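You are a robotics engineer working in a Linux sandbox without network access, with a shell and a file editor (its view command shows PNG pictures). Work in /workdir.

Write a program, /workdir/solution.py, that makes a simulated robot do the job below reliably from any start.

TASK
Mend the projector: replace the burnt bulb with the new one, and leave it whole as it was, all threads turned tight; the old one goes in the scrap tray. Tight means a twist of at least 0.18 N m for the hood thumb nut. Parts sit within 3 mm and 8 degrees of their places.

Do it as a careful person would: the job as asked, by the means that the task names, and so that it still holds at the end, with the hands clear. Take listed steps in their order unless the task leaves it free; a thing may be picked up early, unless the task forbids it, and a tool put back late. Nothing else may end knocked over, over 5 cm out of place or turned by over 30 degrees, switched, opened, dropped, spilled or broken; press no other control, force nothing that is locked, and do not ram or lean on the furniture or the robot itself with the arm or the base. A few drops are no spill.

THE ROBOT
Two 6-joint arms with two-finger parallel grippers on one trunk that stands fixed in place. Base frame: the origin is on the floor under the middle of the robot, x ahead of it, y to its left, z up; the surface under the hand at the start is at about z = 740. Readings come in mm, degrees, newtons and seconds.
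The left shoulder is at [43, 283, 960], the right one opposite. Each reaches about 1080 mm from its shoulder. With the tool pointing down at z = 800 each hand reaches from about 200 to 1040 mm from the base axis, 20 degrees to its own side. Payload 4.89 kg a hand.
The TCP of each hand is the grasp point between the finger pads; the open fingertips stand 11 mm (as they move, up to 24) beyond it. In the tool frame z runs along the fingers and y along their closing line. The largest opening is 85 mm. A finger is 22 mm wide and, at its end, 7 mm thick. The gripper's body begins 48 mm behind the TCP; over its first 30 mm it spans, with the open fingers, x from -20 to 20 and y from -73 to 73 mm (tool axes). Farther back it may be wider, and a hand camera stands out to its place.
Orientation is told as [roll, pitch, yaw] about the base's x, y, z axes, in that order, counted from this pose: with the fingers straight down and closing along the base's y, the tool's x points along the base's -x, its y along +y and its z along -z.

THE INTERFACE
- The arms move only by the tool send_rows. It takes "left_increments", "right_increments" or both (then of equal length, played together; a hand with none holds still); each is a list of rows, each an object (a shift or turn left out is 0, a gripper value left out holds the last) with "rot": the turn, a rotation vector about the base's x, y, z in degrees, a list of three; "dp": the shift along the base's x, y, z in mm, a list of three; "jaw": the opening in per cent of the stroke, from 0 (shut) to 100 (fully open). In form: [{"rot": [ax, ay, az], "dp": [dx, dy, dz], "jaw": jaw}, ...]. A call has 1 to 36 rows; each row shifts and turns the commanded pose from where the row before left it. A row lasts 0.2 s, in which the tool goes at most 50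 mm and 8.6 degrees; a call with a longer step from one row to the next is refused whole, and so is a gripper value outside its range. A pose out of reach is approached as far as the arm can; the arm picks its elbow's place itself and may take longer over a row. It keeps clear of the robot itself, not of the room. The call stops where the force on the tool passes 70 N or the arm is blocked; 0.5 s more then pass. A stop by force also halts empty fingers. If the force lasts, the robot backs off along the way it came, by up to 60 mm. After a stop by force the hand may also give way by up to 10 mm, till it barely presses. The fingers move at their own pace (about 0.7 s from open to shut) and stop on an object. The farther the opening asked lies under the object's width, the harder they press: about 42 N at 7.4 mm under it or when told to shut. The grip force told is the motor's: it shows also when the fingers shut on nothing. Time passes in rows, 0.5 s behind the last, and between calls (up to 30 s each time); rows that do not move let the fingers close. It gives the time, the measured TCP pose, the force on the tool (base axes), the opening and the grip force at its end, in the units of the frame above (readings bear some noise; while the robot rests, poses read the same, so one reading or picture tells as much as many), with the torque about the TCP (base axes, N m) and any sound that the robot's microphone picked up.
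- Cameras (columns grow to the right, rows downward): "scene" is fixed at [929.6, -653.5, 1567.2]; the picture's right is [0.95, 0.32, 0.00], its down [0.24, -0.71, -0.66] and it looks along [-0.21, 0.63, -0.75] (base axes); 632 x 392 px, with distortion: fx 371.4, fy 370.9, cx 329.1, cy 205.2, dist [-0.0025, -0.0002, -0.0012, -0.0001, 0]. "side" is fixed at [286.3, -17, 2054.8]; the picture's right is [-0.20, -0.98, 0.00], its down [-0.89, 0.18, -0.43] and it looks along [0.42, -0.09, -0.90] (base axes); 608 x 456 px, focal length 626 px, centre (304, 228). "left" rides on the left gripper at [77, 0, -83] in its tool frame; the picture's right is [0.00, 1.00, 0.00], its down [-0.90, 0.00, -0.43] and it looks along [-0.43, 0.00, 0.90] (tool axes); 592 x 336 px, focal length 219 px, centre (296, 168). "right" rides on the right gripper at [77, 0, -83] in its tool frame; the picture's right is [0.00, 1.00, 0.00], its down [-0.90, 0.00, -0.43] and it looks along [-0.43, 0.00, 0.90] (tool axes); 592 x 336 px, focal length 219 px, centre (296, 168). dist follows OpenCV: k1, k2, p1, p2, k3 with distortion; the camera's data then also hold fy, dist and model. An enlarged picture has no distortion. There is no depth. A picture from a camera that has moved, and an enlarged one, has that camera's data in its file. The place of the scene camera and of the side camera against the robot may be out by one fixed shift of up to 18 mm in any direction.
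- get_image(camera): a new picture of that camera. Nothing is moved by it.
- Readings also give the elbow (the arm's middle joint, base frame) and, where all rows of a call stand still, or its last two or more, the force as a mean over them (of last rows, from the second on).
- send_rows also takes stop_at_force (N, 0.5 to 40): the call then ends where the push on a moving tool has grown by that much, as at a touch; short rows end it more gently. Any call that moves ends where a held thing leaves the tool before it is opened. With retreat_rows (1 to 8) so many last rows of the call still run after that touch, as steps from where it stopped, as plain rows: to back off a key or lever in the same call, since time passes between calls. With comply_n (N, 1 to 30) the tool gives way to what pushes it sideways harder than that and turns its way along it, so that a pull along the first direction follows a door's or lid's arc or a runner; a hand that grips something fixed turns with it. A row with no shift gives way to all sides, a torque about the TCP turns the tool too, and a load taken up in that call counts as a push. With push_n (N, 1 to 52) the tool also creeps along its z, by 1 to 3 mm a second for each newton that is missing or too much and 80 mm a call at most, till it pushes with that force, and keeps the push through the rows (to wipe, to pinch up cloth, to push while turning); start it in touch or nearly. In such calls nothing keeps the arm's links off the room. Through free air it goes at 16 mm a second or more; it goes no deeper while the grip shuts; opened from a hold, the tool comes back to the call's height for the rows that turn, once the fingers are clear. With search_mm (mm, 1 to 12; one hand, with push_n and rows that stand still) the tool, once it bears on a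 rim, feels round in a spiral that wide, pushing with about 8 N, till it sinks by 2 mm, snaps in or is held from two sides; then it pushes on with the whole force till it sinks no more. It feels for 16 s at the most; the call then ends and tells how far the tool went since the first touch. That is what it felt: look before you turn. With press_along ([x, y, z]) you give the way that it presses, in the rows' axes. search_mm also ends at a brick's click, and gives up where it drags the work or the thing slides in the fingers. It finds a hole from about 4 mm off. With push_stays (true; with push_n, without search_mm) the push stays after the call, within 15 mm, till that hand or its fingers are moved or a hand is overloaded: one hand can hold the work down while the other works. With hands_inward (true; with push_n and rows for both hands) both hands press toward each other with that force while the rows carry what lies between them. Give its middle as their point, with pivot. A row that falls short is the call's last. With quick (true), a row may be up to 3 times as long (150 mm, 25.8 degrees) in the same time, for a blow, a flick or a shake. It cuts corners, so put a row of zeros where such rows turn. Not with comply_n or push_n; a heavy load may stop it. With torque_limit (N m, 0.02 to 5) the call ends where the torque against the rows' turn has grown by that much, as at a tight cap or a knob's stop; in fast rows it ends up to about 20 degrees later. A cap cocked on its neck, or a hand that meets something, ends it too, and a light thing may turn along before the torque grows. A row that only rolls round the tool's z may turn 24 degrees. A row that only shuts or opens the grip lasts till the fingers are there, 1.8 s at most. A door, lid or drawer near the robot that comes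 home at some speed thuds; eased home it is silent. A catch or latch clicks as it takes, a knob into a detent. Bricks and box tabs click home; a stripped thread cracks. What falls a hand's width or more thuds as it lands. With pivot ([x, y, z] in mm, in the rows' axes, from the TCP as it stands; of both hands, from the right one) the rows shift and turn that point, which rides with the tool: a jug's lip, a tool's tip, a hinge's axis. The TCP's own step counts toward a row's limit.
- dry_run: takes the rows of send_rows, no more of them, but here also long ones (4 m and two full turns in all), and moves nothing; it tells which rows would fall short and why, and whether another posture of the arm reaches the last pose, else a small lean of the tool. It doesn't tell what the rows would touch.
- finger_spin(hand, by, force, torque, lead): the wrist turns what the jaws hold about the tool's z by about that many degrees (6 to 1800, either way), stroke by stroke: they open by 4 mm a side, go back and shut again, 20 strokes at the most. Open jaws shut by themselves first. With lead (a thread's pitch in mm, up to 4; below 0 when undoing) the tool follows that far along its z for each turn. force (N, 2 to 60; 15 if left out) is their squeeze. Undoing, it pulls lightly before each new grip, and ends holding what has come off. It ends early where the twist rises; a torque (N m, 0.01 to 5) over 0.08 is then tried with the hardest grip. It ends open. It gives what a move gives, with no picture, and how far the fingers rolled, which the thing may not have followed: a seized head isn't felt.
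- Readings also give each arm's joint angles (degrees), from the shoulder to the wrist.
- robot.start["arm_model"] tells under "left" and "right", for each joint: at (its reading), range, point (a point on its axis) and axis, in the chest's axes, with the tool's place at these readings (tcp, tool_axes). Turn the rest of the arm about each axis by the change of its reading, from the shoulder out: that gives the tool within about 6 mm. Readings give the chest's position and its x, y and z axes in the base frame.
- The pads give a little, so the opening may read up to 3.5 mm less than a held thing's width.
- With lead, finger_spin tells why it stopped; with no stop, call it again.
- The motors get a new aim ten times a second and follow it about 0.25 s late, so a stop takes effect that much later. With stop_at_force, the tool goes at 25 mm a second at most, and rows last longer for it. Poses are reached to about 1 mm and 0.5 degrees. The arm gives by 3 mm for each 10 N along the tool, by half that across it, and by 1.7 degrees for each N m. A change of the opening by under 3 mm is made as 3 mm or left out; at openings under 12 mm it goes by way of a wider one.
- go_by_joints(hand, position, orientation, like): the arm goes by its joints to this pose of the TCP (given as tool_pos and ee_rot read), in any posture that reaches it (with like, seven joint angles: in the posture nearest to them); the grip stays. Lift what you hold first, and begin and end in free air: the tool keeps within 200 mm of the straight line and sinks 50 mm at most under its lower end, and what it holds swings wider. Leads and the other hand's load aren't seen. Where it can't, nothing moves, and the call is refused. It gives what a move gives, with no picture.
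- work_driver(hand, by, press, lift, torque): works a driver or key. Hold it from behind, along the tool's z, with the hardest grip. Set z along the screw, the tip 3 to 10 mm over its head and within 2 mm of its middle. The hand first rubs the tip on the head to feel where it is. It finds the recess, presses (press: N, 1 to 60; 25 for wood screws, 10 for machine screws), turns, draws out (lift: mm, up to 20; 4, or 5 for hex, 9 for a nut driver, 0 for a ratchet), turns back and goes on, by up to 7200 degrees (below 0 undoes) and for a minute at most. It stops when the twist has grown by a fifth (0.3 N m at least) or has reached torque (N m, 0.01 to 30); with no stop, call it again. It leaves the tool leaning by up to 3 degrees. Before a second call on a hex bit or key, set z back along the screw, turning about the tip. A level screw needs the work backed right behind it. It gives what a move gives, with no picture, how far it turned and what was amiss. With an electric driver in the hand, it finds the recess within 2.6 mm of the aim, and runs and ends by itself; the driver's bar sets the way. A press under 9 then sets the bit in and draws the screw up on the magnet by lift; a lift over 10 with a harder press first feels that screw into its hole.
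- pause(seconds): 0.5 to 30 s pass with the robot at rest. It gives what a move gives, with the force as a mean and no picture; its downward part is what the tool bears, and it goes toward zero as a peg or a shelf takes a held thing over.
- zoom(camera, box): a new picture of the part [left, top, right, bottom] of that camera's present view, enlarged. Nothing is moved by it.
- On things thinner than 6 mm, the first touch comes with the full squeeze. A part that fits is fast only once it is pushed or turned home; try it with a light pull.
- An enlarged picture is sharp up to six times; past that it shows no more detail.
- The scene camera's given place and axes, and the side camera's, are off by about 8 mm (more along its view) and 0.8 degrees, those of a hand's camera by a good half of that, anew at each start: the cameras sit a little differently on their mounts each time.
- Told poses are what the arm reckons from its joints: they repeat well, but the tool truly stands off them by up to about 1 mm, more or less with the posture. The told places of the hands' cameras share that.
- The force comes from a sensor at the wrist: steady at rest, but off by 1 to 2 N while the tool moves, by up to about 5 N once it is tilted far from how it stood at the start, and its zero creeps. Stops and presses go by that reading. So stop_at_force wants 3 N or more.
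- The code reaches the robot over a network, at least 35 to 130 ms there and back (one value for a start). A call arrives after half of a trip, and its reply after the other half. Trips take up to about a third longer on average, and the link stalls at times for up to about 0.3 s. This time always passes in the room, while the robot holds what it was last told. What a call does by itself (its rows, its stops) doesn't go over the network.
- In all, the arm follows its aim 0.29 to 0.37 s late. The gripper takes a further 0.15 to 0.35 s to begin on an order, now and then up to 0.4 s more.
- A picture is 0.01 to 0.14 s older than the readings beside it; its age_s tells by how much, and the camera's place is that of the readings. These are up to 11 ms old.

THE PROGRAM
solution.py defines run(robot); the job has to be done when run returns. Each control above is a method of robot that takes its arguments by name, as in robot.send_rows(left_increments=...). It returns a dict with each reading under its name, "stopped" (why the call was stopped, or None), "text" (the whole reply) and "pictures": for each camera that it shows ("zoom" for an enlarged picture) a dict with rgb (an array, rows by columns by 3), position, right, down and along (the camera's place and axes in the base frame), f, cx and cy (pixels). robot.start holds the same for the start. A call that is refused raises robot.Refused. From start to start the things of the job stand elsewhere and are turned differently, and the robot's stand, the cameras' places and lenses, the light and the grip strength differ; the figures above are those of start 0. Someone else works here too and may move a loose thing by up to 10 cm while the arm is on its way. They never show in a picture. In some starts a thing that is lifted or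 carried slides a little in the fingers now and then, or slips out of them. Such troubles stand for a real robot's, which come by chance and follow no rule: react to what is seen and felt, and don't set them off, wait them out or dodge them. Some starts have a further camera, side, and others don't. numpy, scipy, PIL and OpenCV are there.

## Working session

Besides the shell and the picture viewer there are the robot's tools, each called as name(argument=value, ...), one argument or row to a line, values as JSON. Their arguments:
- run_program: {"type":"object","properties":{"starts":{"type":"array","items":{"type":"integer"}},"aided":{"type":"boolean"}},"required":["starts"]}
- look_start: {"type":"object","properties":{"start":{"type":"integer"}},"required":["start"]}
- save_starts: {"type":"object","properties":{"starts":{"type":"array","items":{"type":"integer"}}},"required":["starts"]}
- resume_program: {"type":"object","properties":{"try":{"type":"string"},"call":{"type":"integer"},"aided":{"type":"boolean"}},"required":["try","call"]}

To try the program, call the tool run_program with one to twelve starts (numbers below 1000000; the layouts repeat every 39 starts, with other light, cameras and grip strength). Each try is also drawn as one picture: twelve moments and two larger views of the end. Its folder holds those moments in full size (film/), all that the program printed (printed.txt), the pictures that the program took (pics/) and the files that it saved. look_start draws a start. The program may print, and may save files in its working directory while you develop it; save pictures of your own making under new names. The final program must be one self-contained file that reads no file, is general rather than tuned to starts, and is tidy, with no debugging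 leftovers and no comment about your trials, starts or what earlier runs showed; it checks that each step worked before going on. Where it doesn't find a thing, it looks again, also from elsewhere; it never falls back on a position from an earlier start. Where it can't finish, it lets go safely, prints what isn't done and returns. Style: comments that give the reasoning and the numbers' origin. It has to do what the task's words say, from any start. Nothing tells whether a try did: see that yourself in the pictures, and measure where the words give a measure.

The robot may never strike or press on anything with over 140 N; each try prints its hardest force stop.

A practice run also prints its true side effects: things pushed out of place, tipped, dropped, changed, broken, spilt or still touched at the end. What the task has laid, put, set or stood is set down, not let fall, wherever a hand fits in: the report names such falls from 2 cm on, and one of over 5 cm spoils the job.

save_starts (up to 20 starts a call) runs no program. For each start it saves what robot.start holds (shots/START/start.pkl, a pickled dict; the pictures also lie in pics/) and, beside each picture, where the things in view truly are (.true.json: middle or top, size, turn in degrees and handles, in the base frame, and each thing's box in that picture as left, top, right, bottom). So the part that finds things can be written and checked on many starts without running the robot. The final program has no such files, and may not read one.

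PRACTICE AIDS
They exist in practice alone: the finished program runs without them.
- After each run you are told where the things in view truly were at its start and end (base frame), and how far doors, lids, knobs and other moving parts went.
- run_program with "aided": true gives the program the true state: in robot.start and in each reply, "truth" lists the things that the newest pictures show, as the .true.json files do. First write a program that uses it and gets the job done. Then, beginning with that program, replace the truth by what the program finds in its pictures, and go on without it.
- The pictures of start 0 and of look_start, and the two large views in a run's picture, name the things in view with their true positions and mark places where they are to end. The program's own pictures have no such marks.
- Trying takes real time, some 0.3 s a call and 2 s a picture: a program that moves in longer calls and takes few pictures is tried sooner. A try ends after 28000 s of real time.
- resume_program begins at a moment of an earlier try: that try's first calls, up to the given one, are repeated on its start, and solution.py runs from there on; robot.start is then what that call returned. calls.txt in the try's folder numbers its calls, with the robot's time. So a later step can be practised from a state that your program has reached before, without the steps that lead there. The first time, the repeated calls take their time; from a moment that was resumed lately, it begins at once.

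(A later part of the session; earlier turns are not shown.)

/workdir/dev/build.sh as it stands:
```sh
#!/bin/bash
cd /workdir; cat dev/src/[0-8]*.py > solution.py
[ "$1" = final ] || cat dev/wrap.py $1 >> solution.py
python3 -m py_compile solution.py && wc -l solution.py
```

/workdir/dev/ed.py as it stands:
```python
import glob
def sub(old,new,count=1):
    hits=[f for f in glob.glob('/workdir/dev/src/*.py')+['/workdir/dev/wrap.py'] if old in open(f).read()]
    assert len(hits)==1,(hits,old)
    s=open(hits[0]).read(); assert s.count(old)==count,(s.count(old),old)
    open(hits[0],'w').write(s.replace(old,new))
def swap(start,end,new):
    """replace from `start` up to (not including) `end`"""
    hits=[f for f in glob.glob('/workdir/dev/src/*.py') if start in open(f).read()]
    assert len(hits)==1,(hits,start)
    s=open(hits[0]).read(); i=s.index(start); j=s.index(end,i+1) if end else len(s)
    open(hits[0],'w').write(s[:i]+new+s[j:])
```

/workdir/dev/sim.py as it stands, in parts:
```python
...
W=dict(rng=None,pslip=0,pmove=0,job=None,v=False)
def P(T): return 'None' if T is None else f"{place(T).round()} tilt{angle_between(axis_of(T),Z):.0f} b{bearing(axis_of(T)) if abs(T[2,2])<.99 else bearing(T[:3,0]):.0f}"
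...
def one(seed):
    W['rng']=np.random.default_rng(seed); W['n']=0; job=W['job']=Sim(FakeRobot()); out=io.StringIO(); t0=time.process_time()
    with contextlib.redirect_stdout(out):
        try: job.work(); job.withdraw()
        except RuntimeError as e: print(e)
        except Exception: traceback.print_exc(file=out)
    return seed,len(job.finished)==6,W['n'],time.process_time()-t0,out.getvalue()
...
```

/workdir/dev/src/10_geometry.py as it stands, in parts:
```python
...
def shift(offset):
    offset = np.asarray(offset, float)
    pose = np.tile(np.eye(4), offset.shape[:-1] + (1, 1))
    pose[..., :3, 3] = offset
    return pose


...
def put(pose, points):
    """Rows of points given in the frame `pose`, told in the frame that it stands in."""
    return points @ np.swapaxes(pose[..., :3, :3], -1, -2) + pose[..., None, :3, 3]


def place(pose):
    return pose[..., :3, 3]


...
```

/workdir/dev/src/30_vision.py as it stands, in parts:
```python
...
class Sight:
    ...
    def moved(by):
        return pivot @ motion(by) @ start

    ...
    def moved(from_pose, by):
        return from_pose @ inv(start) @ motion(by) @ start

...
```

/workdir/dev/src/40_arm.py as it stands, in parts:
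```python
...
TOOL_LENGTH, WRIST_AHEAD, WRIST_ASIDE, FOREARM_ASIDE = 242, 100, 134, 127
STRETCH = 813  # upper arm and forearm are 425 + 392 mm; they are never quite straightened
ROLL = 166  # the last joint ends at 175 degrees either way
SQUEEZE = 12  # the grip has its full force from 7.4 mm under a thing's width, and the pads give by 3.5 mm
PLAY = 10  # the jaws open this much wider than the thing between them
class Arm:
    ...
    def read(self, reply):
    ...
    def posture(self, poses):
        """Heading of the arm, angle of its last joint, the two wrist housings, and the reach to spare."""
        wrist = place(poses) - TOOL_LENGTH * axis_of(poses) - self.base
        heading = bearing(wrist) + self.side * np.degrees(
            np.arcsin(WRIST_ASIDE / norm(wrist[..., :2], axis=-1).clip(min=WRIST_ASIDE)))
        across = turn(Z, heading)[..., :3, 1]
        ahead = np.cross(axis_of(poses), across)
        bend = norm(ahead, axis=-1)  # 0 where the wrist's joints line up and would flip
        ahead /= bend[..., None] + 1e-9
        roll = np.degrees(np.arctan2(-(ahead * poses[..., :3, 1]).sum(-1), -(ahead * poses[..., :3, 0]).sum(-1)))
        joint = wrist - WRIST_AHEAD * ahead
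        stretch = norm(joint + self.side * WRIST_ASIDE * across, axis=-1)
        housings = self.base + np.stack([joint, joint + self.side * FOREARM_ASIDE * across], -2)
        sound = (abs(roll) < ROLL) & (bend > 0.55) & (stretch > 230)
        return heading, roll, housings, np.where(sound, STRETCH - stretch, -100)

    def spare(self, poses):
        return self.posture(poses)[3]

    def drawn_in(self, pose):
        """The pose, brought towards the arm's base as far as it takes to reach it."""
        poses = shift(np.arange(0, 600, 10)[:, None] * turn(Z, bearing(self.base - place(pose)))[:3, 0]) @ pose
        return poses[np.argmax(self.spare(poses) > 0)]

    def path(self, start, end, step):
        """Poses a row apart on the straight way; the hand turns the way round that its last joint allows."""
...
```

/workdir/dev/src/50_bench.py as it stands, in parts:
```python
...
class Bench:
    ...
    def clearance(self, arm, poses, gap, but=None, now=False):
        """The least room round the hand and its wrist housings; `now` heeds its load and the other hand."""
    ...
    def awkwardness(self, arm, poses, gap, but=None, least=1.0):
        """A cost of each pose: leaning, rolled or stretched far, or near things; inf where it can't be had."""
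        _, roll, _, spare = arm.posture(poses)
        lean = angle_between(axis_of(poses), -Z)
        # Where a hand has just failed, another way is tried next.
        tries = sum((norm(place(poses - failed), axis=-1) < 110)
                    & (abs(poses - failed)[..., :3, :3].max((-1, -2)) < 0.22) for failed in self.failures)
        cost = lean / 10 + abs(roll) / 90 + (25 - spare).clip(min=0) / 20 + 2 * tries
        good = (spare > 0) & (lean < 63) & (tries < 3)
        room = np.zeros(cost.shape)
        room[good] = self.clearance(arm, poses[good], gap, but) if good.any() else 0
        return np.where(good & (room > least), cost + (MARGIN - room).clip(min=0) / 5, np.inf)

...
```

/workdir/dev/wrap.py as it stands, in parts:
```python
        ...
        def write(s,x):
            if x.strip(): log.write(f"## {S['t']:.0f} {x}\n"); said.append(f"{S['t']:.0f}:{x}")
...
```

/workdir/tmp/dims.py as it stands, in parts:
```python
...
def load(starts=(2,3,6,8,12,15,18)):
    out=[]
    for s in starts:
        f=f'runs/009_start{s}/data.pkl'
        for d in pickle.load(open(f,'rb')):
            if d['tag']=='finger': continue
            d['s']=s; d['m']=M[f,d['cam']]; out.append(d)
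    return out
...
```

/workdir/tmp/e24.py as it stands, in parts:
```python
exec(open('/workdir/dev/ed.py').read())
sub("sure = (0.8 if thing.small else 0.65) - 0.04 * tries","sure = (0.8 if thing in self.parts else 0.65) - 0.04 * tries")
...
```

```bash
cd /workdir && export OMP_NUM_THREADS=1; for s in 204 259 266 283; do timeout 280 python3 dev/sim.py $s $((s+1)) 0.04 0.03 v | uniq | cut -c1-150 | head -40; done
```

```text
204 False 10 layout 830 152 tray [ 755. -323.] bulb [ 688. -152.] 75
take left thumb nut [854. 206. 867.] tilt0 b0 grip 0 25.6
  set_down [830. 330. 740.] tilt0 b8
take left thumb nut [806.  98. 867.] tilt0 b0 grip 0 25.6
  set_down [670. 100. 740.] tilt0 b2
take left hood [830. 152. 773.] tilt0 b0 grip 0 36
  set_down [620. 340. 740.] tilt0 b7
take left chimney [830. 152. 772.] tilt0 b0 grip 0 43.4
  set_down [610. -20. 740.] tilt0 b-39
take left burnt bulb [830. 152. 772.] tilt0 b0 grip 0 25
  set_down [550. 150. 740.] tilt0 b-29
take left burnt bulb [550. 150. 740.] tilt0 b-29 grip 60 25
  set_down [ 780. -346.  756.] tilt90 b137
take right new bulb [ 679. -185.  752.] tilt90 b75 grip 45 25
  set_down [ 590. -150.  740.] tilt0 b13
take left new bulb [ 590. -150.  740.] tilt0 b13 grip 0 25
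take left chimney [610. -20. 740.] tilt0 b-39 grip 0 43.4
take left hood [620. 340. 740.] tilt0 b7 grip 0 36
Setback: the hood slipped to [626. 297. 787.] tilt90 b-15.
Setback: no hand can get at the hood.

ok 0 of 1 takes [1] cpu 12.2
259 False 11 layout 730 152 tray [ 765. -304.] bulb [589.  53.] 127
take left thumb nut [754. 206. 867.] tilt0 b0 grip 0 25.6
  set_down [750. 330. 740.] tilt0 b8
take left thumb nut [706.  98. 867.] tilt0 b0 grip 0 25.6
  set_down [570. 180. 740.] tilt0 b5
Setback: the thumb nut slipped to [601. 114. 740.] tilt0 b-177.
take left hood [730. 152. 773.] tilt0 b0 grip 0 36
Setback: the hood slipped to [896. 139. 818.] tilt90 b-174.
take left chimney [730. 152. 772.] tilt0 b0 grip 0 43.4
  set_down [550. 250. 740.] tilt0 b-4
Setback: the chimney slipped to [617. 213. 820.] tilt180 b49.
take left burnt bulb [730. 152. 772.] tilt0 b0 grip 0 25
  set_down [490. 170. 740.] tilt0 b-45
Setback: the burnt bulb slipped to [702. 291. 752.] tilt90 b-151.
take left burnt bulb [702. 291. 752.] tilt90 b-151 grip 120 25
  set_down [ 739. -282.  756.] tilt90 b-39
take left new bulb [610.  26. 752.] tilt90 b127 grip 60 25
  set_down [550.   0. 740.] tilt0 b94
take left new bulb [550.   0. 740.] tilt0 b94 grip 0 25
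take left chimney [617. 213. 820.] tilt180 b49 grip 135 43.4
  set_down [576. 220. 762.] tilt90 b131
take right chimney [576. 220. 762.] tilt90 b131 grip 45 43.4
  set_down [480. 250. 740.] tilt0 b-7
take left chimney [480. 250. 740.] tilt0 b-7 grip 0 43.4
Setback: no hand can get at the hood.

ok 0 of 1 takes [0 1] cpu 17.2
266 False 11 layout 780 102 tray [ 772. -276.] bulb [663.  79.] 108
take left thumb nut [804. 156. 867.] tilt0 b0 grip 0 25.6
  set_down [800. 280. 740.] tilt0 b19
take left thumb nut [756.  48. 867.] tilt0 b0 grip 0 25.6
  set_down [620. -40. 740.] tilt0 b-9
take left hood [780. 102. 773.] tilt0 b0 grip 0 36
  set_down [570. 290. 740.] tilt0 b1
take left chimney [780. 102. 772.] tilt0 b0 grip 0 43.4
  set_down [520.  90. 740.] tilt0 b-36
take left burnt bulb [780. 102. 772.] tilt0 b0 grip 0 25
  set_down [490. -40. 740.] tilt0 b-47
take right burnt bulb [490. -40. 740.] tilt0 b-47 grip 60 25
  set_down [ 806. -276.  756.] tilt90 b180
take left new bulb [673.  47. 752.] tilt90 b108 grip 90 25
  set_down [519. -58. 752.] tilt90 b148
take left new bulb [519. -58. 752.] tilt90 b148 grip 60 25
  set_down [ 490. -110.  740.] tilt0 b69
take left new bulb [ 490. -110.  740.] tilt0 b69 grip 0 25
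take left chimney [520.  90. 740.] tilt0 b-36 grip 0 43.4
take left hood [570. 290. 740.] tilt0 b1 grip 0 36
Setback: the hood slipped to [630. 242. 787.] tilt90 b-59.
Setback: no hand can get at the hood.

ok 0 of 1 takes [0 1] cpu 16.9
283 False 12 layout 730 202 tray [ 852. -184.] bulb [598. -77.] 166
take left thumb nut [754. 256. 867.] tilt0 b0 grip 0 25.6
  set_down [750. 380. 740.] tilt0 b12
take left thumb nut [706. 148. 867.] tilt0 b0 grip 0 25.6
  set_down [570. 150. 740.] tilt0 b2
Setback: the thumb nut slipped to [463. 137. 753.] tilt90 b-35.
take left hood [730. 202. 773.] tilt0 b0 grip 0 36
  set_down [520. 390. 740.] tilt0 b11
take left chimney [730. 202. 772.] tilt0 b0 grip 0 43.4
  set_down [690. 500. 740.] tilt0 b7
take left burnt bulb [730. 202. 772.] tilt0 b0 grip 0 25
  set_down [560.  50. 740.] tilt0 b-37
take left burnt bulb [560.  50. 740.] tilt0 b-37 grip 60 25
Setback: the burnt bulb slipped to [758. -74. 752.] tilt90 b-85.
take right burnt bulb [758. -74. 752.] tilt90 b-85 grip 90 25
  set_down [ 885. -177.  756.] tilt90 b-169
take right new bulb [631. -85. 752.] tilt90 b166 grip 60 25
  set_down [590. -80. 740.] tilt0 b167
take left new bulb [590. -80. 740.] tilt0 b167 grip 0 25
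take left chimney [690. 500. 740.] tilt0 b7 grip 0 43.4
take left hood [520. 390. 740.] tilt0 b11 grip 0 36
take left thumb nut [463. 137. 753.] tilt90 b-35 grip 45 25.6
  set_down [470. 130. 740.] tilt0 b-5
Setback: the left hand has no free way.
The left hand stays where it is: the left hand has no free way.

ok 0 of 1 takes [0 0 1] cpu 4.0
```

```bash
cd /workdir && cat > tmp/t3.py <<'E'
__name__='x'
exec(open('/workdir/dev/sim.py').read())
W['pslip'],W['pmove']=.04,.03
f=Bench.route
def route(s,arm,goal):
    try: return f(s,arm,goal)
    except Setback:
        if not W.get('said'):
            W['said']=1
            print('start',P(arm.aim),'goal',P(goal),[fr.name for fr in traceback.extract_stack()[-5:]],file=sys.stderr)
            print(arm.posture(arm.aim)[1::2],arm.posture(goal)[1::2],s.clearance(arm,np.array([arm.aim,goal]),arm.gap,now=True),file=sys.stderr)
            ends=np.array([arm.aim,goal])
            for rise in (0,50,150):
                level=place(ends)[:,2].max()+rise
                corners=[arm.aim,*[arm.drawn_in(shift((level-e[2,3])*Z)@e) for e in ends],goal]
                poses=np.concatenate([arm.path(a,b,12) for a,b in zip(corners,corners[1:])])
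                print(arm.spare(poses).round(),s.clearance(arm,poses,arm.gap,now=True).round(),arm.posture(poses)[1].round(),sep='\n',file=sys.stderr)
        raise
Bench.route=route
one(283)
E
OMP_NUM_THREADS=1 python3 tmp/t3.py 2>&1 | cut -c1-200
```

```text
start [421. 135. 804.] tilt135 b-5 goal [730. 202. 957.] tilt180 b180 ['mount', 'gauge', 'vantage', 'travel', 'route']
(np.float64(18.65685617327965), array(579.24)) (np.float64(7.0680803835586214), array(174.77)) [45.92 63.12]
[ 582. -100. -100. -100. -100. -100. -100.  581.  579.  576.  572.  568.  564.  554.  544.  533.  522.  510.  498.  485.  472.  459.  445.  431.  416.  401.  386.  371.
  356.  340.  324.  308.  292.  276.  259.  242.  226.  209.  192.  175.  175.]
[ 58.  69.  81.  93. 103. 114. 124. 135. 146. 157. 168. 179. 191. 188. 187. 185. 185. 185. 185. 182. 173. 163. 153. 144. 135. 126. 117. 109. 102.  95.  89.  84.  77.
  71.  66.  63.  61.  61.  62.  63.  63.]
[19. 19. 19. 19. 19. 19. 19. 19. 19. 19. 19. 19. 19. 18. 17. 16. 16. 15. 14. 14. 13. 13. 12. 12. 11. 11. 10. 10. 10.  9.  9.  9.  8.  8.  8.  8.  8.  7.  7.  7.  7.]
[ 582. -100. -100. -100. -100. -100.  583.  581.  578.  575.  572.  567.  563.  558.  552.  546.  539.  530.  519.  508.  497.  485.  473.  460.  447.  434.  420.  406.
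  392.  377.  362.  347.  332.  317.  301.  285.  270.  253.  237.  221.  204.  188.  171.  154.  159.  163.  167.  171.  175.]
[ 58.  70.  82.  94. 104. 114. 125. 136. 147. 159. 170. 181. 193. 204. 216. 228. 239. 237. 236. 235. 235. 229. 219. 210. 202. 193. 185. 177. 169. 162. 156. 149. 144.
 137. 131. 125. 120. 116. 113. 110. 109. 109. 110. 110. 101.  91.  82.  72.  63.]
[19. 19. 19. 19. 19. 19. 19. 19. 19. 19. 19. 19. 19. 19. 19. 19. 19. 18. 17. 16. 16. 15. 14. 14. 13. 13. 12. 12. 11. 11. 10. 10. 10.  9.  9.  9.  8.  8.  8.  8.  8.  7.
  7.  7.  7.  7.  7.  7.  7.]
[ 582. -100. -100. -100. -100. -100. -100.  581.  579.  576.  573.  569.  564.  559.  554.  548.  542.  536.  529.  522.  514.  507.  499.  491.  482.  474.  464.  454.
  443.  432.  420.  408.  396.  384.  371.  358.  345.  331.  317.  303.  289.  274.  260.  245.  230.  215.  199.  184.  168.  152.  137.  121.  105.  111.  117.  123.
  129.  135.  140.  146.  151.  156.  161.  166.  170.  175.]
[ 58.  69.  81.  93. 103. 113. 123. 134. 145. 156. 167. 178. 189. 201. 212. 223. 235. 246. 257. 269. 280. 292. 303. 315. 326. 338. 329. 321. 313. 306. 298. 291. 284.
 277. 271. 265. 258. 252. 246. 240. 235. 230. 225. 221. 217. 214. 212. 210. 209. 208. 208. 208. 209. 197. 186. 175. 163. 152. 141. 129. 118. 107.  96.  85.  74.  63.]
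[19. 19. 19. 19. 19. 19. 19. 19. 19. 19. 19. 19. 19. 19. 19. 19. 19. 19. 19. 19. 19. 19. 19. 19. 19. 19. 18. 17. 16. 16. 15. 14. 14. 13. 13. 12. 12. 11. 11. 10. 10. 10.
  9.  9.  9.  8.  8.  8.  8.  8.  7.  7.  7.  7.  7.  7.  7.  7.  7.  7.  7.  7.  7.  7.  7.  7.]
```

```bash
cd /workdir && cat > tmp/e.py <<'E'
exec(open('dev/ed.py').read())
sub('''STRETCH = 813  # upper arm and forearm are 425 + 392 mm; they are never quite straightened
''','''STRETCH = 813  # upper arm and forearm are 425 + 392 mm; they are never quite straightened
FOLDED = 205  # from shoulder to wrist with the elbow bent by 150 degrees
''')
sub('(stretch > 230)','(stretch > FOLDED)')
sub('''        good = (spare > 0) & (lean < 63) & (tries < 3)
''','''        # An arm that is nearly folded could not lift the hand from there.
        good = (spare > 0) & (spare < STRETCH - FOLDED - 35) & (lean < 63) & (tries < 3)
''')
E
python3 tmp/e.py; export OMP_NUM_THREADS=1; timeout 570 python3 dev/sim.py 280 480 0.04 0.03 | grep -v 'short stroke' | cut -c1-220
```

```text
347 FAIL 9 830 102 tray [ 928. -354.] bulb [ 670. -147.] -4 | the burnt bulb slipped to [830. 102. 772.] tilt0 b0. | the new bulb slipped to [938.  78. 752.] tilt90 b111. | no hand can get at the new bulb.
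371 FAIL 13 880 102 tray [ 875. -286.] bulb [ 690. -207.] -63 | 2.] tilt90 b-74 | the new bulb is not where it was. | the thumb nut slipped to [809. 203. 753.] tilt90 b29. | no hand can get at the thumb nut.
404 FAIL 9 880 102 tray [ 792. -282.] bulb [725.  65.] -55 | ck: the thumb nut slipped to [855. 217. 753.] tilt90 b140. | the burnt bulb slipped to [622. 182. 752.] tilt90 b160. | no hand can get at the thumb nut.
414 FAIL 12 880 152 tray [ 807. -322.] bulb [ 706. -214.] 30 |  | the burnt bulb slipped to [ 746. -209.  752.] tilt90 b66. | the hood slipped to [713. 276. 787.] tilt90 b-24. | no hand can get at the hood.
426 FAIL 10 730 152 tray [ 819. -296.] bulb [598.  56.] 66 | the new bulb slipped to [807. 149. 752.] tilt90 b85. | no hand can get at the new bulb.
444 FAIL 14 830 252 tray [ 807. -159.] bulb [738. -40.] -75 | k: the thumb nut slipped to [703. 272. 758.] tilt180 b-117. | the thumb nut slipped to [732. 246. 746.] tilt53 b-13. | no hand can get at the thumb nut.
460 FAIL 10 730 52 tray [ 732. -308.] bulb [572.   0.] 98 | the new bulb slipped to [744. 162. 752.] tilt90 b-169. | no hand can get at the new bulb.
ok 193 of 200 takes [ 2  0 54 66 35 22 11  3  2  1  1  1] cpu 3.4
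```

```bash
cd /workdir && dev/build.sh final && awk 'length>120{print FILENAME": "FNR}' solution.py; python3 - <<'E'
import re,collections,ast
s=open('solution.py').read()
t=ast.parse(s)
names=set()
for n in ast.walk(t):
    if isinstance(n,(ast.FunctionDef,ast.ClassDef)): names.add(n.name)
    if isinstance(n,ast.Name) and isinstance(n.ctx,ast.Store): names.add(n.id)
    if isinstance(n,ast.Attribute) and isinstance(n.ctx,ast.Store): names.add(n.attr)
    if isinstance(n,ast.arg): names.add(n.arg)
used=collections.Counter()
for n in ast.walk(t):
    if isinstance(n,ast.Name) and isinstance(n.ctx,ast.Load): used[n.id]+=1
    if isinstance(n,ast.Attribute) and isinstance(n.ctx,ast.Load): used[n.attr]+=1
print([n for n in names if not used[n]])
for f in ast.walk(t):
    if isinstance(f,ast.FunctionDef):
        loads={n.id for n in ast.walk(f) if isinstance(n,ast.Name) and isinstance(n.ctx,ast.Load)}
        st={n.id for n in ast.walk(f) if isinstance(n,ast.Name) and isinstance(n.ctx,ast.Store)}|{a.arg for a in f.args.args}
        u=st-loads-{'_','self'}
        if u: print(f.name,u)
print(re.findall(r'(?i).*\b(?:truth|trial|debug|run \d|start \d|open\(|pickle).*',s))
E
grep -n -B3 '^# ----' solution.py | grep -v '^--' | head -60
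```

```text
1753 solution.py
['run', '_']
['            trials = moved(change + 1e-3 * np.vstack([np.zeros(6), np.eye(6)]))', '            misses = np.hstack([((sight.view.project(put(trials, own))[0] - found) * normals).sum(-1)']
15-import numpy as np
16-from scipy.spatial.transform import Rotation
17-
18:# ------------------------------------------------------------------------------
19-# Geometry.  Poses are 4 x 4 matrices (or stacks of them), in mm and degrees.
20:# ------------------------------------------------------------------------------
223-        return np.vstack(points)
224-
225-
226:# ------------------------------------------------------------------------------
227-# What the things look like.  Sizes were measured on the parts in close pictures.
228-# Each thing's z is its axis, counted from its foot.
229:# ------------------------------------------------------------------------------
478-        return place(self.pose @ self.middle)
479-
480-
481:# ------------------------------------------------------------------------------
482-# Seeing.  A shape is first sought on a grid of poses, by its colours and edges,
483-# and then fitted to the picture's edges to a fraction of a pixel.
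484:# ------------------------------------------------------------------------------
689-    return inv(found.pose) @ told if found.edges > 0.85 else None
690-
691-
692:# ------------------------------------------------------------------------------
693-# One arm: its reach, its moves and its camera.
694:# ------------------------------------------------------------------------------
860-        return mount is not None
861-
862-
863:# ------------------------------------------------------------------------------
864-# The bench: where things are, how they are found, and how a hand gets about.
865:# ------------------------------------------------------------------------------
1278-
1279-
1280-
1281:# ------------------------------------------------------------------------------
1282-# Taking a part up and setting it down.
1283:# ------------------------------------------------------------------------------
1464-            self.lose(part)  # it may have been mistaken for something else
1465-        raise Setback(f"no hand can get at the {part.name}")
1466-
1467:# ------------------------------------------------------------------------------
1468-# The repair.
1469:# ------------------------------------------------------------------------------
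```

```bash
cd /workdir && python3 - <<'E'
import glob
fs=sorted(glob.glob('dev/src/*.py'))
for f in fs:
    s=open(f).read().strip('\n')+'\n'
    if f not in (fs[0],fs[-1]): s+='\n\n'
    open(f,'w').write(s)
exec(open('dev/ed.py').read())
sub('trials = moved(','probes = moved(')
sub('put(trials, own)','put(probes, own)')
E
dev/build.sh
```

```text
1833 solution.py
```

run_program(
  starts=[273,274,275,276,277,278,279,280,281,282,283,284],
)

```text
start 273: the program ran to its end; ended at 1055 s after 494 calls; force stops 0; side effects: none; picture: runs/023_start273/film.png
truly, at the start (base frame, mm): lamp hood middle [830.0, 52.0, 830.0], turned -90.0 degrees; new bulb middle [671.0, -256.0, 752.0], turned -125.0 degrees; hood thumb nut middle [854.0, 106.0, 876.0], turned -90.0 degrees; hood thumb nut middle [806.0, -2.0, 876.0], turned -90.0 degrees; scrap tray top [950.0, -316.0, 744.0], turned -68.0 degrees; projector body middle [830.0, -10.0, 809.0], turned -90.0 degrees
truly, at the end (base frame, mm): lamp hood middle [830.0, 52.0, 830.0], turned -90.0 degrees; new bulb middle [830.0, 52.0, 806.0], turned -107.0 degrees; hood thumb nut middle [854.0, 106.0, 876.0], turned 18.0 degrees; hood thumb nut middle [806.0, -2.0, 876.0], turned 20.0 degrees; burnt bulb middle [949.0, -319.0, 757.0], turned -99.0 degrees; scrap tray top [950.0, -316.0, 744.0], turned -68.0 degrees
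875:T 0.30 N m. | 1016:T 0.35 N m. | 1055:OK

start 274: the program ran to its end; ended at 1103 s after 507 calls; force stops 0; side effects: none; picture: runs/023_start274/film.png
truly, at the start (base frame, mm): lamp hood middle [880.0, 202.0, 830.0], turned -90.0 degrees; new bulb middle [752.0, 101.0, 752.0], turned 153.0 degrees; hood thumb nut middle [904.0, 256.0, 876.0], turned -90.0 degrees; hood thumb nut middle [856.0, 148.0, 876.0], turned -90.0 degrees; scrap tray top [907.0, -106.0, 744.0], turned -83.0 degrees; scrap tray middle [907.0, -106.0, 754.0], turned -83.0 degrees
truly, at the end (base frame, mm): lamp hood middle [880.0, 202.0, 830.0], turned -90.0 degrees; new bulb middle [880.0, 202.0, 806.0], turned -76.0 degrees; hood thumb nut middle [904.0, 256.0, 876.0], turned 15.0 degrees; hood thumb nut middle [856.0, 148.0, 876.0], turned 12.0 degrees; burnt bulb middle [907.0, -109.0, 757.0], turned -83.0 degrees; scrap tray top [907.0, -106.0, 744.0], turned -83.0 degrees
504:!the tray needs another grip. | 913:T 0.37 N m. | 1064:T 0.30 N m. | 1103:OK

start 275: the program ran to its end; ended at 1116 s after 505 calls; force stops 0; side effects: none; picture: runs/023_start275/film.png
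truly, at the start (base frame, mm): lamp hood middle [830.0, 152.0, 830.0], turned -90.0 degrees; new bulb middle [670.0, 15.0, 752.0], turned 66.0 degrees; hood thumb nut middle [854.0, 206.0, 876.0], turned -90.0 degrees; hood thumb nut middle [806.0, 98.0, 876.0], turned -90.0 degrees; scrap tray top [858.0, -272.0, 744.0], turned -61.0 degrees; scrap tray middle [858.0, -272.0, 754.0], turned -61.0 degrees; projector body middle [830.0, 90.0, 809.0], turned -90.0 degrees
truly, at the end (base frame, mm): lamp hood middle [830.0, 151.0, 830.0], turned -90.0 degrees; new bulb middle [830.0, 152.0, 806.0], turned -70.0 degrees; hood thumb nut middle [854.0, 206.0, 876.0], turned 15.0 degrees; hood thumb nut middle [806.0, 98.0, 876.0], turned 18.0 degrees; burnt bulb middle [859.0, -274.0, 756.0], turned -91.0 degrees; scrap tray top [858.0, -272.0, 744.0], turned -61.0 degrees
580:!the new bulb is not between the fingers. | 929:T 0.30 N m. | 1077:T 0.29 N m. | 1116:OK

start 276: the program ran to its end; ended at 1109 s after 513 calls; force stops 0; side effects: none; picture: runs/023_start276/film.png
truly, at the start (base frame, mm): lamp hood middle [830.0, 252.0, 830.0], turned -90.0 degrees; new bulb middle [784.0, -122.0, 752.0], turned -83.0 degrees; hood thumb nut middle [854.0, 306.0, 876.0], turned -90.0 degrees; hood thumb nut middle [806.0, 198.0, 876.0], turned -90.0 degrees; scrap tray top [954.0, -152.0, 744.0], turned -92.0 degrees
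truly, at the end (base frame, mm): lamp hood middle [829.0, 253.0, 830.0], turned -90.0 degrees; new bulb middle [830.0, 252.0, 806.0], turned 82.0 degrees; hood thumb nut middle [854.0, 306.0, 876.0], turned 20.0 degrees; hood thumb nut middle [806.0, 198.0, 876.0], turned 18.0 degrees; burnt bulb middle [954.0, -152.0, 757.0], turned 103.0 degrees; scrap tray top [954.0, -152.0, 744.0], turned -92.0 degrees
521:!the new bulb is not where it was. | 926:T 0.30 N m. | 1070:T 0.28 N m. | 1109:OK

start 277: the program ran to its end; ended at 1054 s after 494 calls; force stops 0; side effects: none; picture: runs/023_start277/film.png
truly, at the start (base frame, mm): lamp hood middle [880.0, 202.0, 830.0], turned -90.0 degrees; new bulb middle [710.0, -35.0, 752.0], turned -171.0 degrees; hood thumb nut middle [904.0, 256.0, 876.0], turned -90.0 degrees; hood thumb nut middle [856.0, 148.0, 876.0], turned -90.0 degrees; scrap tray top [913.0, -178.0, 744.0], turned 10.0 degrees
truly, at the end (base frame, mm): lamp chimney middle [880.0, 202.0, 812.0], turned -76.0 degrees; lamp hood middle [880.0, 202.0, 830.0], turned -90.0 degrees; new bulb middle [880.0, 202.0, 806.0], turned -15.0 degrees; hood thumb nut middle [904.0, 256.0, 876.0], turned 21.0 degrees; hood thumb nut middle [856.0, 148.0, 876.0], turned 14.0 degrees; burnt bulb middle [915.0, -176.0, 757.0], turned -78.0 degrees; scrap tray top [913.0, -178.0, 744.0], turned 10.0 degrees
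630:!the chimney is not where it was. | 877:T 0.35 N m. | 1016:T 0.28 N m. | 1054:OK

start 278: the program ran to its end; ended at 1232 s after 530 calls; force stops 0; side effects: none; picture: runs/023_start278/film.png
truly, at the start (base frame, mm): lamp hood middle [830.0, 102.0, 830.0], turned -90.0 degrees; new bulb middle [693.0, 38.0, 752.0], turned -135.0 degrees; hood thumb nut middle [854.0, 156.0, 876.0], turned -90.0 degrees; hood thumb nut middle [806.0, 48.0, 876.0], turned -90.0 degrees; scrap tray top [836.0, -230.0, 744.0], turned -118.0 degrees; scrap tray middle [836.0, -230.0, 754.0], turned -118.0 degrees
truly, at the end (base frame, mm): lamp chimney middle [830.0, 102.0, 812.0], turned -101.0 degrees; lamp hood middle [830.0, 102.0, 830.0], turned -90.0 degrees; new bulb middle [830.0, 102.0, 806.0], turned 90.0 degrees; hood thumb nut middle [854.0, 156.0, 876.0], turned 10.0 degrees; hood thumb nut middle [806.0, 48.0, 876.0], turned 31.0 degrees; burnt bulb middle [836.0, -230.0, 756.0], turned -118.0 degrees; scrap tray top [836.0, -230.0, 744.0], turned -118.0 degrees
374:!the hood slipped out of the fingers. | 579:!the chimney slipped out of the fingers. | 1046:T 0.28 N m. | 1196:T 0.30 N m. | 1232:OK

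start 279: the program ran to its end; ended at 1057 s after 483 calls; force stops 0; side effects: none; picture: runs/023_start279/film.png
truly, at the start (base frame, mm): lamp hood middle [780.0, 252.0, 830.0], turned -90.0 degrees; new bulb middle [712.0, -53.0, 752.0], turned -95.0 degrees; hood thumb nut middle [804.0, 306.0, 876.0], turned -90.0 degrees; hood thumb nut middle [756.0, 198.0, 876.0], turned -90.0 degrees; scrap tray top [846.0, -167.0, 744.0], turned -56.0 degrees
truly, at the end (base frame, mm): lamp hood middle [780.0, 252.0, 830.0], turned -90.0 degrees; new bulb middle [779.0, 252.0, 806.0], turned -120.0 degrees; hood thumb nut middle [803.0, 306.0, 876.0], turned 21.0 degrees; hood thumb nut middle [756.0, 198.0, 876.0], turned 14.0 degrees; burnt bulb middle [848.0, -169.0, 756.0], turned -109.0 degrees; scrap tray top [846.0, -167.0, 744.0], turned -56.0 degrees
872:T 0.34 N m. | 1019:T 0.29 N m. | 1057:OK

start 280: the program ran to its end; ended at 1042 s after 493 calls; force stops 0; side effects: none; picture: runs/023_start280/film.png
truly, at the start (base frame, mm): lamp hood middle [730.0, 202.0, 830.0], turned -90.0 degrees; new bulb middle [534.0, -56.0, 752.0], turned 100.0 degrees; hood thumb nut middle [754.0, 256.0, 876.0], turned -90.0 degrees; hood thumb nut middle [706.0, 148.0, 876.0], turned -90.0 degrees; scrap tray top [728.0, -233.0, 744.0], turned -126.0 degrees; scrap tray middle [728.0, -233.0, 754.0], turned -126.0 degrees; projector body middle [730.0, 140.0, 809.0], turned -90.0 degrees
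truly, at the end (base frame, mm): lamp hood middle [730.0, 202.0, 830.0], turned -90.0 degrees; new bulb middle [730.0, 202.0, 806.0], turned -106.0 degrees; hood thumb nut middle [754.0, 256.0, 876.0], turned 21.0 degrees; hood thumb nut middle [706.0, 148.0, 876.0], turned 23.0 degrees; burnt bulb middle [731.0, -232.0, 757.0], turned -81.0 degrees; scrap tray top [728.0, -233.0, 744.0], turned -126.0 degrees
855:T 0.31 N m. | 1006:T 0.30 N m. | 1042:OK

start 281: the program ran to its end; ended at 1028 s after 486 calls; force stops 0; side effects: none; picture: runs/023_start281/film.png
truly, at the start (base frame, mm): lamp hood middle [780.0, 202.0, 830.0], turned -90.0 degrees; new bulb middle [673.0, -143.0, 752.0], turned 28.0 degrees; hood thumb nut middle [804.0, 256.0, 876.0], turned -90.0 degrees; hood thumb nut middle [756.0, 148.0, 876.0], turned -90.0 degrees; scrap tray top [896.0, -181.0, 744.0], turned -61.0 degrees; projector body middle [780.0, 140.0, 809.0], turned -90.0 degrees
truly, at the end (base frame, mm): lamp hood middle [780.0, 202.0, 830.0], turned -90.0 degrees; new bulb middle [780.0, 202.0, 806.0], turned -120.0 degrees; hood thumb nut middle [804.0, 256.0, 876.0], turned 20.0 degrees; hood thumb nut middle [756.0, 148.0, 876.0], turned 21.0 degrees; burnt bulb middle [898.0, -189.0, 757.0], turned 90.0 degrees; scrap tray top [896.0, -181.0, 744.0], turned -61.0 degrees
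847:T 0.34 N m. | 991:T 0.30 N m. | 1028:OK

start 282: the program ran to its end; ended at 1083 s after 501 calls; force stops 0; side effects: none; picture: runs/023_start282/film.png
truly, at the start (base frame, mm): lamp hood middle [880.0, 152.0, 830.0], turned -90.0 degrees; new bulb middle [910.0, -94.0, 752.0], turned -162.0 degrees; hood thumb nut middle [904.0, 206.0, 876.0], turned -90.0 degrees; hood thumb nut middle [856.0, 98.0, 876.0], turned -90.0 degrees; scrap tray top [877.0, -252.0, 744.0], turned -84.0 degrees
truly, at the end (base frame, mm): lamp hood middle [880.0, 152.0, 830.0], turned -90.0 degrees; new bulb middle [880.0, 152.0, 806.0], turned 0.0 degrees; hood thumb nut middle [904.0, 206.0, 876.0], turned 17.0 degrees; hood thumb nut middle [856.0, 98.0, 876.0], turned 11.0 degrees; burnt bulb middle [877.0, -251.0, 756.0], turned -84.0 degrees; scrap tray top [877.0, -252.0, 744.0], turned -84.0 degrees
905:T 0.28 N m. | 1044:T 0.35 N m. | 1082:OK

start 283: the program ran to its end; ended at 1169 s after 517 calls; force stops 0; side effects: none; picture: runs/023_start283/film.png
truly, at the start (base frame, mm): lamp hood middle [730.0, 52.0, 830.0], turned -90.0 degrees; new bulb middle [624.0, -194.0, 752.0], turned -84.0 degrees; hood thumb nut middle [754.0, 106.0, 876.0], turned -90.0 degrees; hood thumb nut middle [706.0, -2.0, 876.0], turned -90.0 degrees; scrap tray top [894.0, -256.0, 744.0], turned -106.0 degrees; projector body middle [730.0, -10.0, 809.0], turned -90.0 degrees
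truly, at the end (base frame, mm): lamp hood middle [730.0, 52.0, 830.0], turned -90.0 degrees; new bulb middle [730.0, 52.0, 806.0], turned -120.0 degrees; hood thumb nut middle [754.0, 106.0, 876.0], turned 17.0 degrees; hood thumb nut middle [706.0, -2.0, 876.0], turned 23.0 degrees; burnt bulb middle [893.0, -255.0, 756.0], turned 91.0 degrees; scrap tray top [894.0, -256.0, 744.0], turned -106.0 degrees
368:!the hood slipped out of the fingers. | 975:T 0.30 N m. | 1131:T 0.29 N m. | 1168:OK

start 284: the program ran to its end; ended at 1079 s after 512 calls; force stops 0; side effects: none; picture: runs/023_start284/film.png
truly, at the start (base frame, mm): lamp hood middle [780.0, 52.0, 830.0], turned -90.0 degrees; new bulb middle [895.0, -237.0, 752.0], turned 11.0 degrees; hood thumb nut middle [804.0, 106.0, 876.0], turned -90.0 degrees; hood thumb nut middle [756.0, -2.0, 876.0], turned -90.0 degrees; scrap tray top [772.0, -370.0, 744.0], turned -68.0 degrees; projector body middle [780.0, -10.0, 809.0], turned -90.0 degrees; scrap tray middle [772.0, -370.0, 754.0], turned -68.0 degrees
truly, at the end (base frame, mm): lamp hood middle [780.0, 52.0, 830.0], turned -90.0 degrees; new bulb middle [780.0, 52.0, 806.0], turned -116.0 degrees; hood thumb nut middle [804.0, 106.0, 876.0], turned 20.0 degrees; hood thumb nut middle [756.0, -2.0, 876.0], turned 25.0 degrees; burnt bulb middle [773.0, -372.0, 757.0], turned -98.0 degrees; scrap tray top [772.0, -370.0, 744.0], turned -68.0 degrees
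884:T 0.30 N m. | 1042:T 0.29 N m. | 1078:OK
```

```bash
cd /workdir && python3 - <<'E'
import pickle,glob
for p in ['020_start158','017_start84','022_start237','016_start47']:
    D=pickle.load(open(f'runs/{p}/data.pkl','rb')); last=None; print(p)
    for r in D['rec']:
        n=[t for t in r['truth'] if 'nut' in t['name']]
        if last is None and n and p[:3]=='020': print(n[0])
        s=[(t['centre'],t.get('turn',t.get('yaw')),t['tilt']) for t in n if 'centre' in t]
        if s and s!=last and r['thing']=='thumb nut': print('  ',r['no'],r['ctx'],s)
        last=s
E
ls dev; ls runs | head -30
```

```text
020_start158
{'name': 'hood thumb nut', 'centre': [854.0, 206.0, 876.0], 'size': [26.0, 26.0, 18.0], 'yaw': -90.0, 'tilt': 0, 'foot_top_z': [867.0, 885.0]}
   93 measure_hold [([854.0, 206.0, 900.0], 29.0, 0), ([806.0, 98.0, 876.0], -90.0, 0)]
   96 measure_hold [([830.0, 330.0, 769.0], -118.0, 0), ([806.0, 98.0, 876.0], -90.0, 0)]
   102 inspect [([830.0, 331.0, 749.0], -118.0, 0), ([806.0, 98.0, 876.0], -90.0, 0)]
   144 measure_hold [([830.0, 331.0, 749.0], -118.0, 0), ([806.0, 98.0, 899.0], 31.0, 0)]
   147 measure_hold [([830.0, 331.0, 749.0], -118.0, 0), ([671.0, 120.0, 769.0], -122.0, 0)]
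   153 inspect [([830.0, 331.0, 749.0], -118.0, 0), ([671.0, 120.0, 749.0], -122.0, 0)]
   441 measure_hold [([830.0, 331.0, 749.0], -118.0, 0), ([671.0, 120.0, 769.0], -122.0, 0)]
   444 measure_hold [([830.0, 331.0, 749.0], -118.0, 0), ([806.0, 98.0, 899.0], -126.0, 0)]
   480 inspect [([830.0, 331.0, 749.0], -118.0, 0), ([806.0, 98.0, 876.0], 31.0, 0)]
   497 measure_hold [([830.0, 330.0, 769.0], -118.0, 0), ([806.0, 98.0, 876.0], 31.0, 0)]
   500 measure_hold [([854.0, 206.0, 899.0], -126.0, 0), ([806.0, 98.0, 876.0], 31.0, 0)]
   507 measure_hold [([854.0, 205.0, 893.0], 32.0, 0), ([806.0, 98.0, 876.0], 31.0, 0)]
   540 inspect [([854.0, 206.0, 876.0], 12.0, 0), ([806.0, 98.0, 876.0], 31.0, 0)]
base0.py
build.sh
drop.py
drop2.py
ed.py
final_candidate_1.py
gtest.py
hist.py
itest.py
lg
lib.py
mont.py
recs.py
regress.py
show.py
show2.py
sim.py
src
vis0.py
wrap.py
002_start0
003_start0
004_start0
005_start0
006_start0
007_start0
007_start2
007_start3
007_start6
008_start0
008_start1
008_start10
008_start16
008_start6
008_start8
009_start12
009_start15
009_start18
009_start2
009_start3
009_start6
009_start7
009_start8
010_start0
011_start2
011_start5
012_start11
012_start2
012_start5
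013_start0Traceback (most recent call last):
  File "<stdin>", line 3, in <module>
FileNotFoundError: [Errno 2] No such file or directory: 'runs/017_start84/data.pkl'
```

```bash
cd /workdir && for p in runs/022_start*; do echo $p $(grep -c 'thumb nut slipped' $p/log.txt) $(grep -h 'at the end' $p/printed.txt | grep -o 'thumb nut middle [^;]*' | grep -o 'turned [-0-9.]*'); done; python3 - <<'E'
import pickle,glob
for p in sorted(glob.glob('runs/02[12]*/data.pkl')):
    if 'thumb nut slipped' not in open(p.replace('data.pkl','log.txt')).read(): continue
    D=pickle.load(open(p,'rb')); out=None
    for r in D['rec']:
        n=[(t['centre'][2],t['yaw']) for t in r['truth'] if 'nut' in t['name'] and 'centre' in t]
        if len(n)==2: out=n
    print(p,out)
E
```

```text
runs/022_start234 0
runs/022_start236 0
runs/022_start237 2
runs/022_start239 1
runs/022_start240 0
runs/022_start241 1
runs/022_start243 1
runs/022_start244 0
runs/022_start245 0
runs/022_start247 0
runs/022_start251 1
runs/022_start253 1
runs/021_start203/data.pkl [(876.0, 50.0), (876.0, 128.0)]
runs/021_start78/data.pkl [(876.0, 23.0), (876.0, -122.0)]
runs/021_start90/data.pkl [(876.0, 16.0), (876.0, 55.0)]
runs/021_start96/data.pkl [(753.0, 79.0), (749.0, -128.0)]
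runs/022_start237/data.pkl [(876.0, 21.0), (876.0, 17.0)]
runs/022_start239/data.pkl [(876.0, 76.0), (876.0, 25.0)]
runs/022_start241/data.pkl [(876.0, 23.0), (876.0, 64.0)]
runs/022_start243/data.pkl [(876.0, -107.0), (876.0, 29.0)]
runs/022_start251/data.pkl [(749.0, -108.0), (749.0, -127.0)]
runs/022_start253/data.pkl [(876.0, 164.0), (876.0, 17.0)]
```

```bash
cd /workdir && dev/build.sh final && cp solution.py dev/final_candidate_2.py && tail -12 solution.py && md5sum solution.py
```

```text
1753 solution.py
                    self.release(arm, arm.load)
                self.park(arm)
            except (Setback, arm.robot.Refused) as trouble:
                print(f"The {arm.name} hand stays where it is: {trouble}.")


def run(robot):
    repair = Repair(robot)
    repair.work()
    repair.withdraw()
    left = [part.name for part in repair.parts if part not in repair.finished]
    print("Not done, not in its final place: " + ", ".join(left) + "." if left else "The projector is mended.")
a5bcd6249c0af44bac12e648521ab650  solution.py
```

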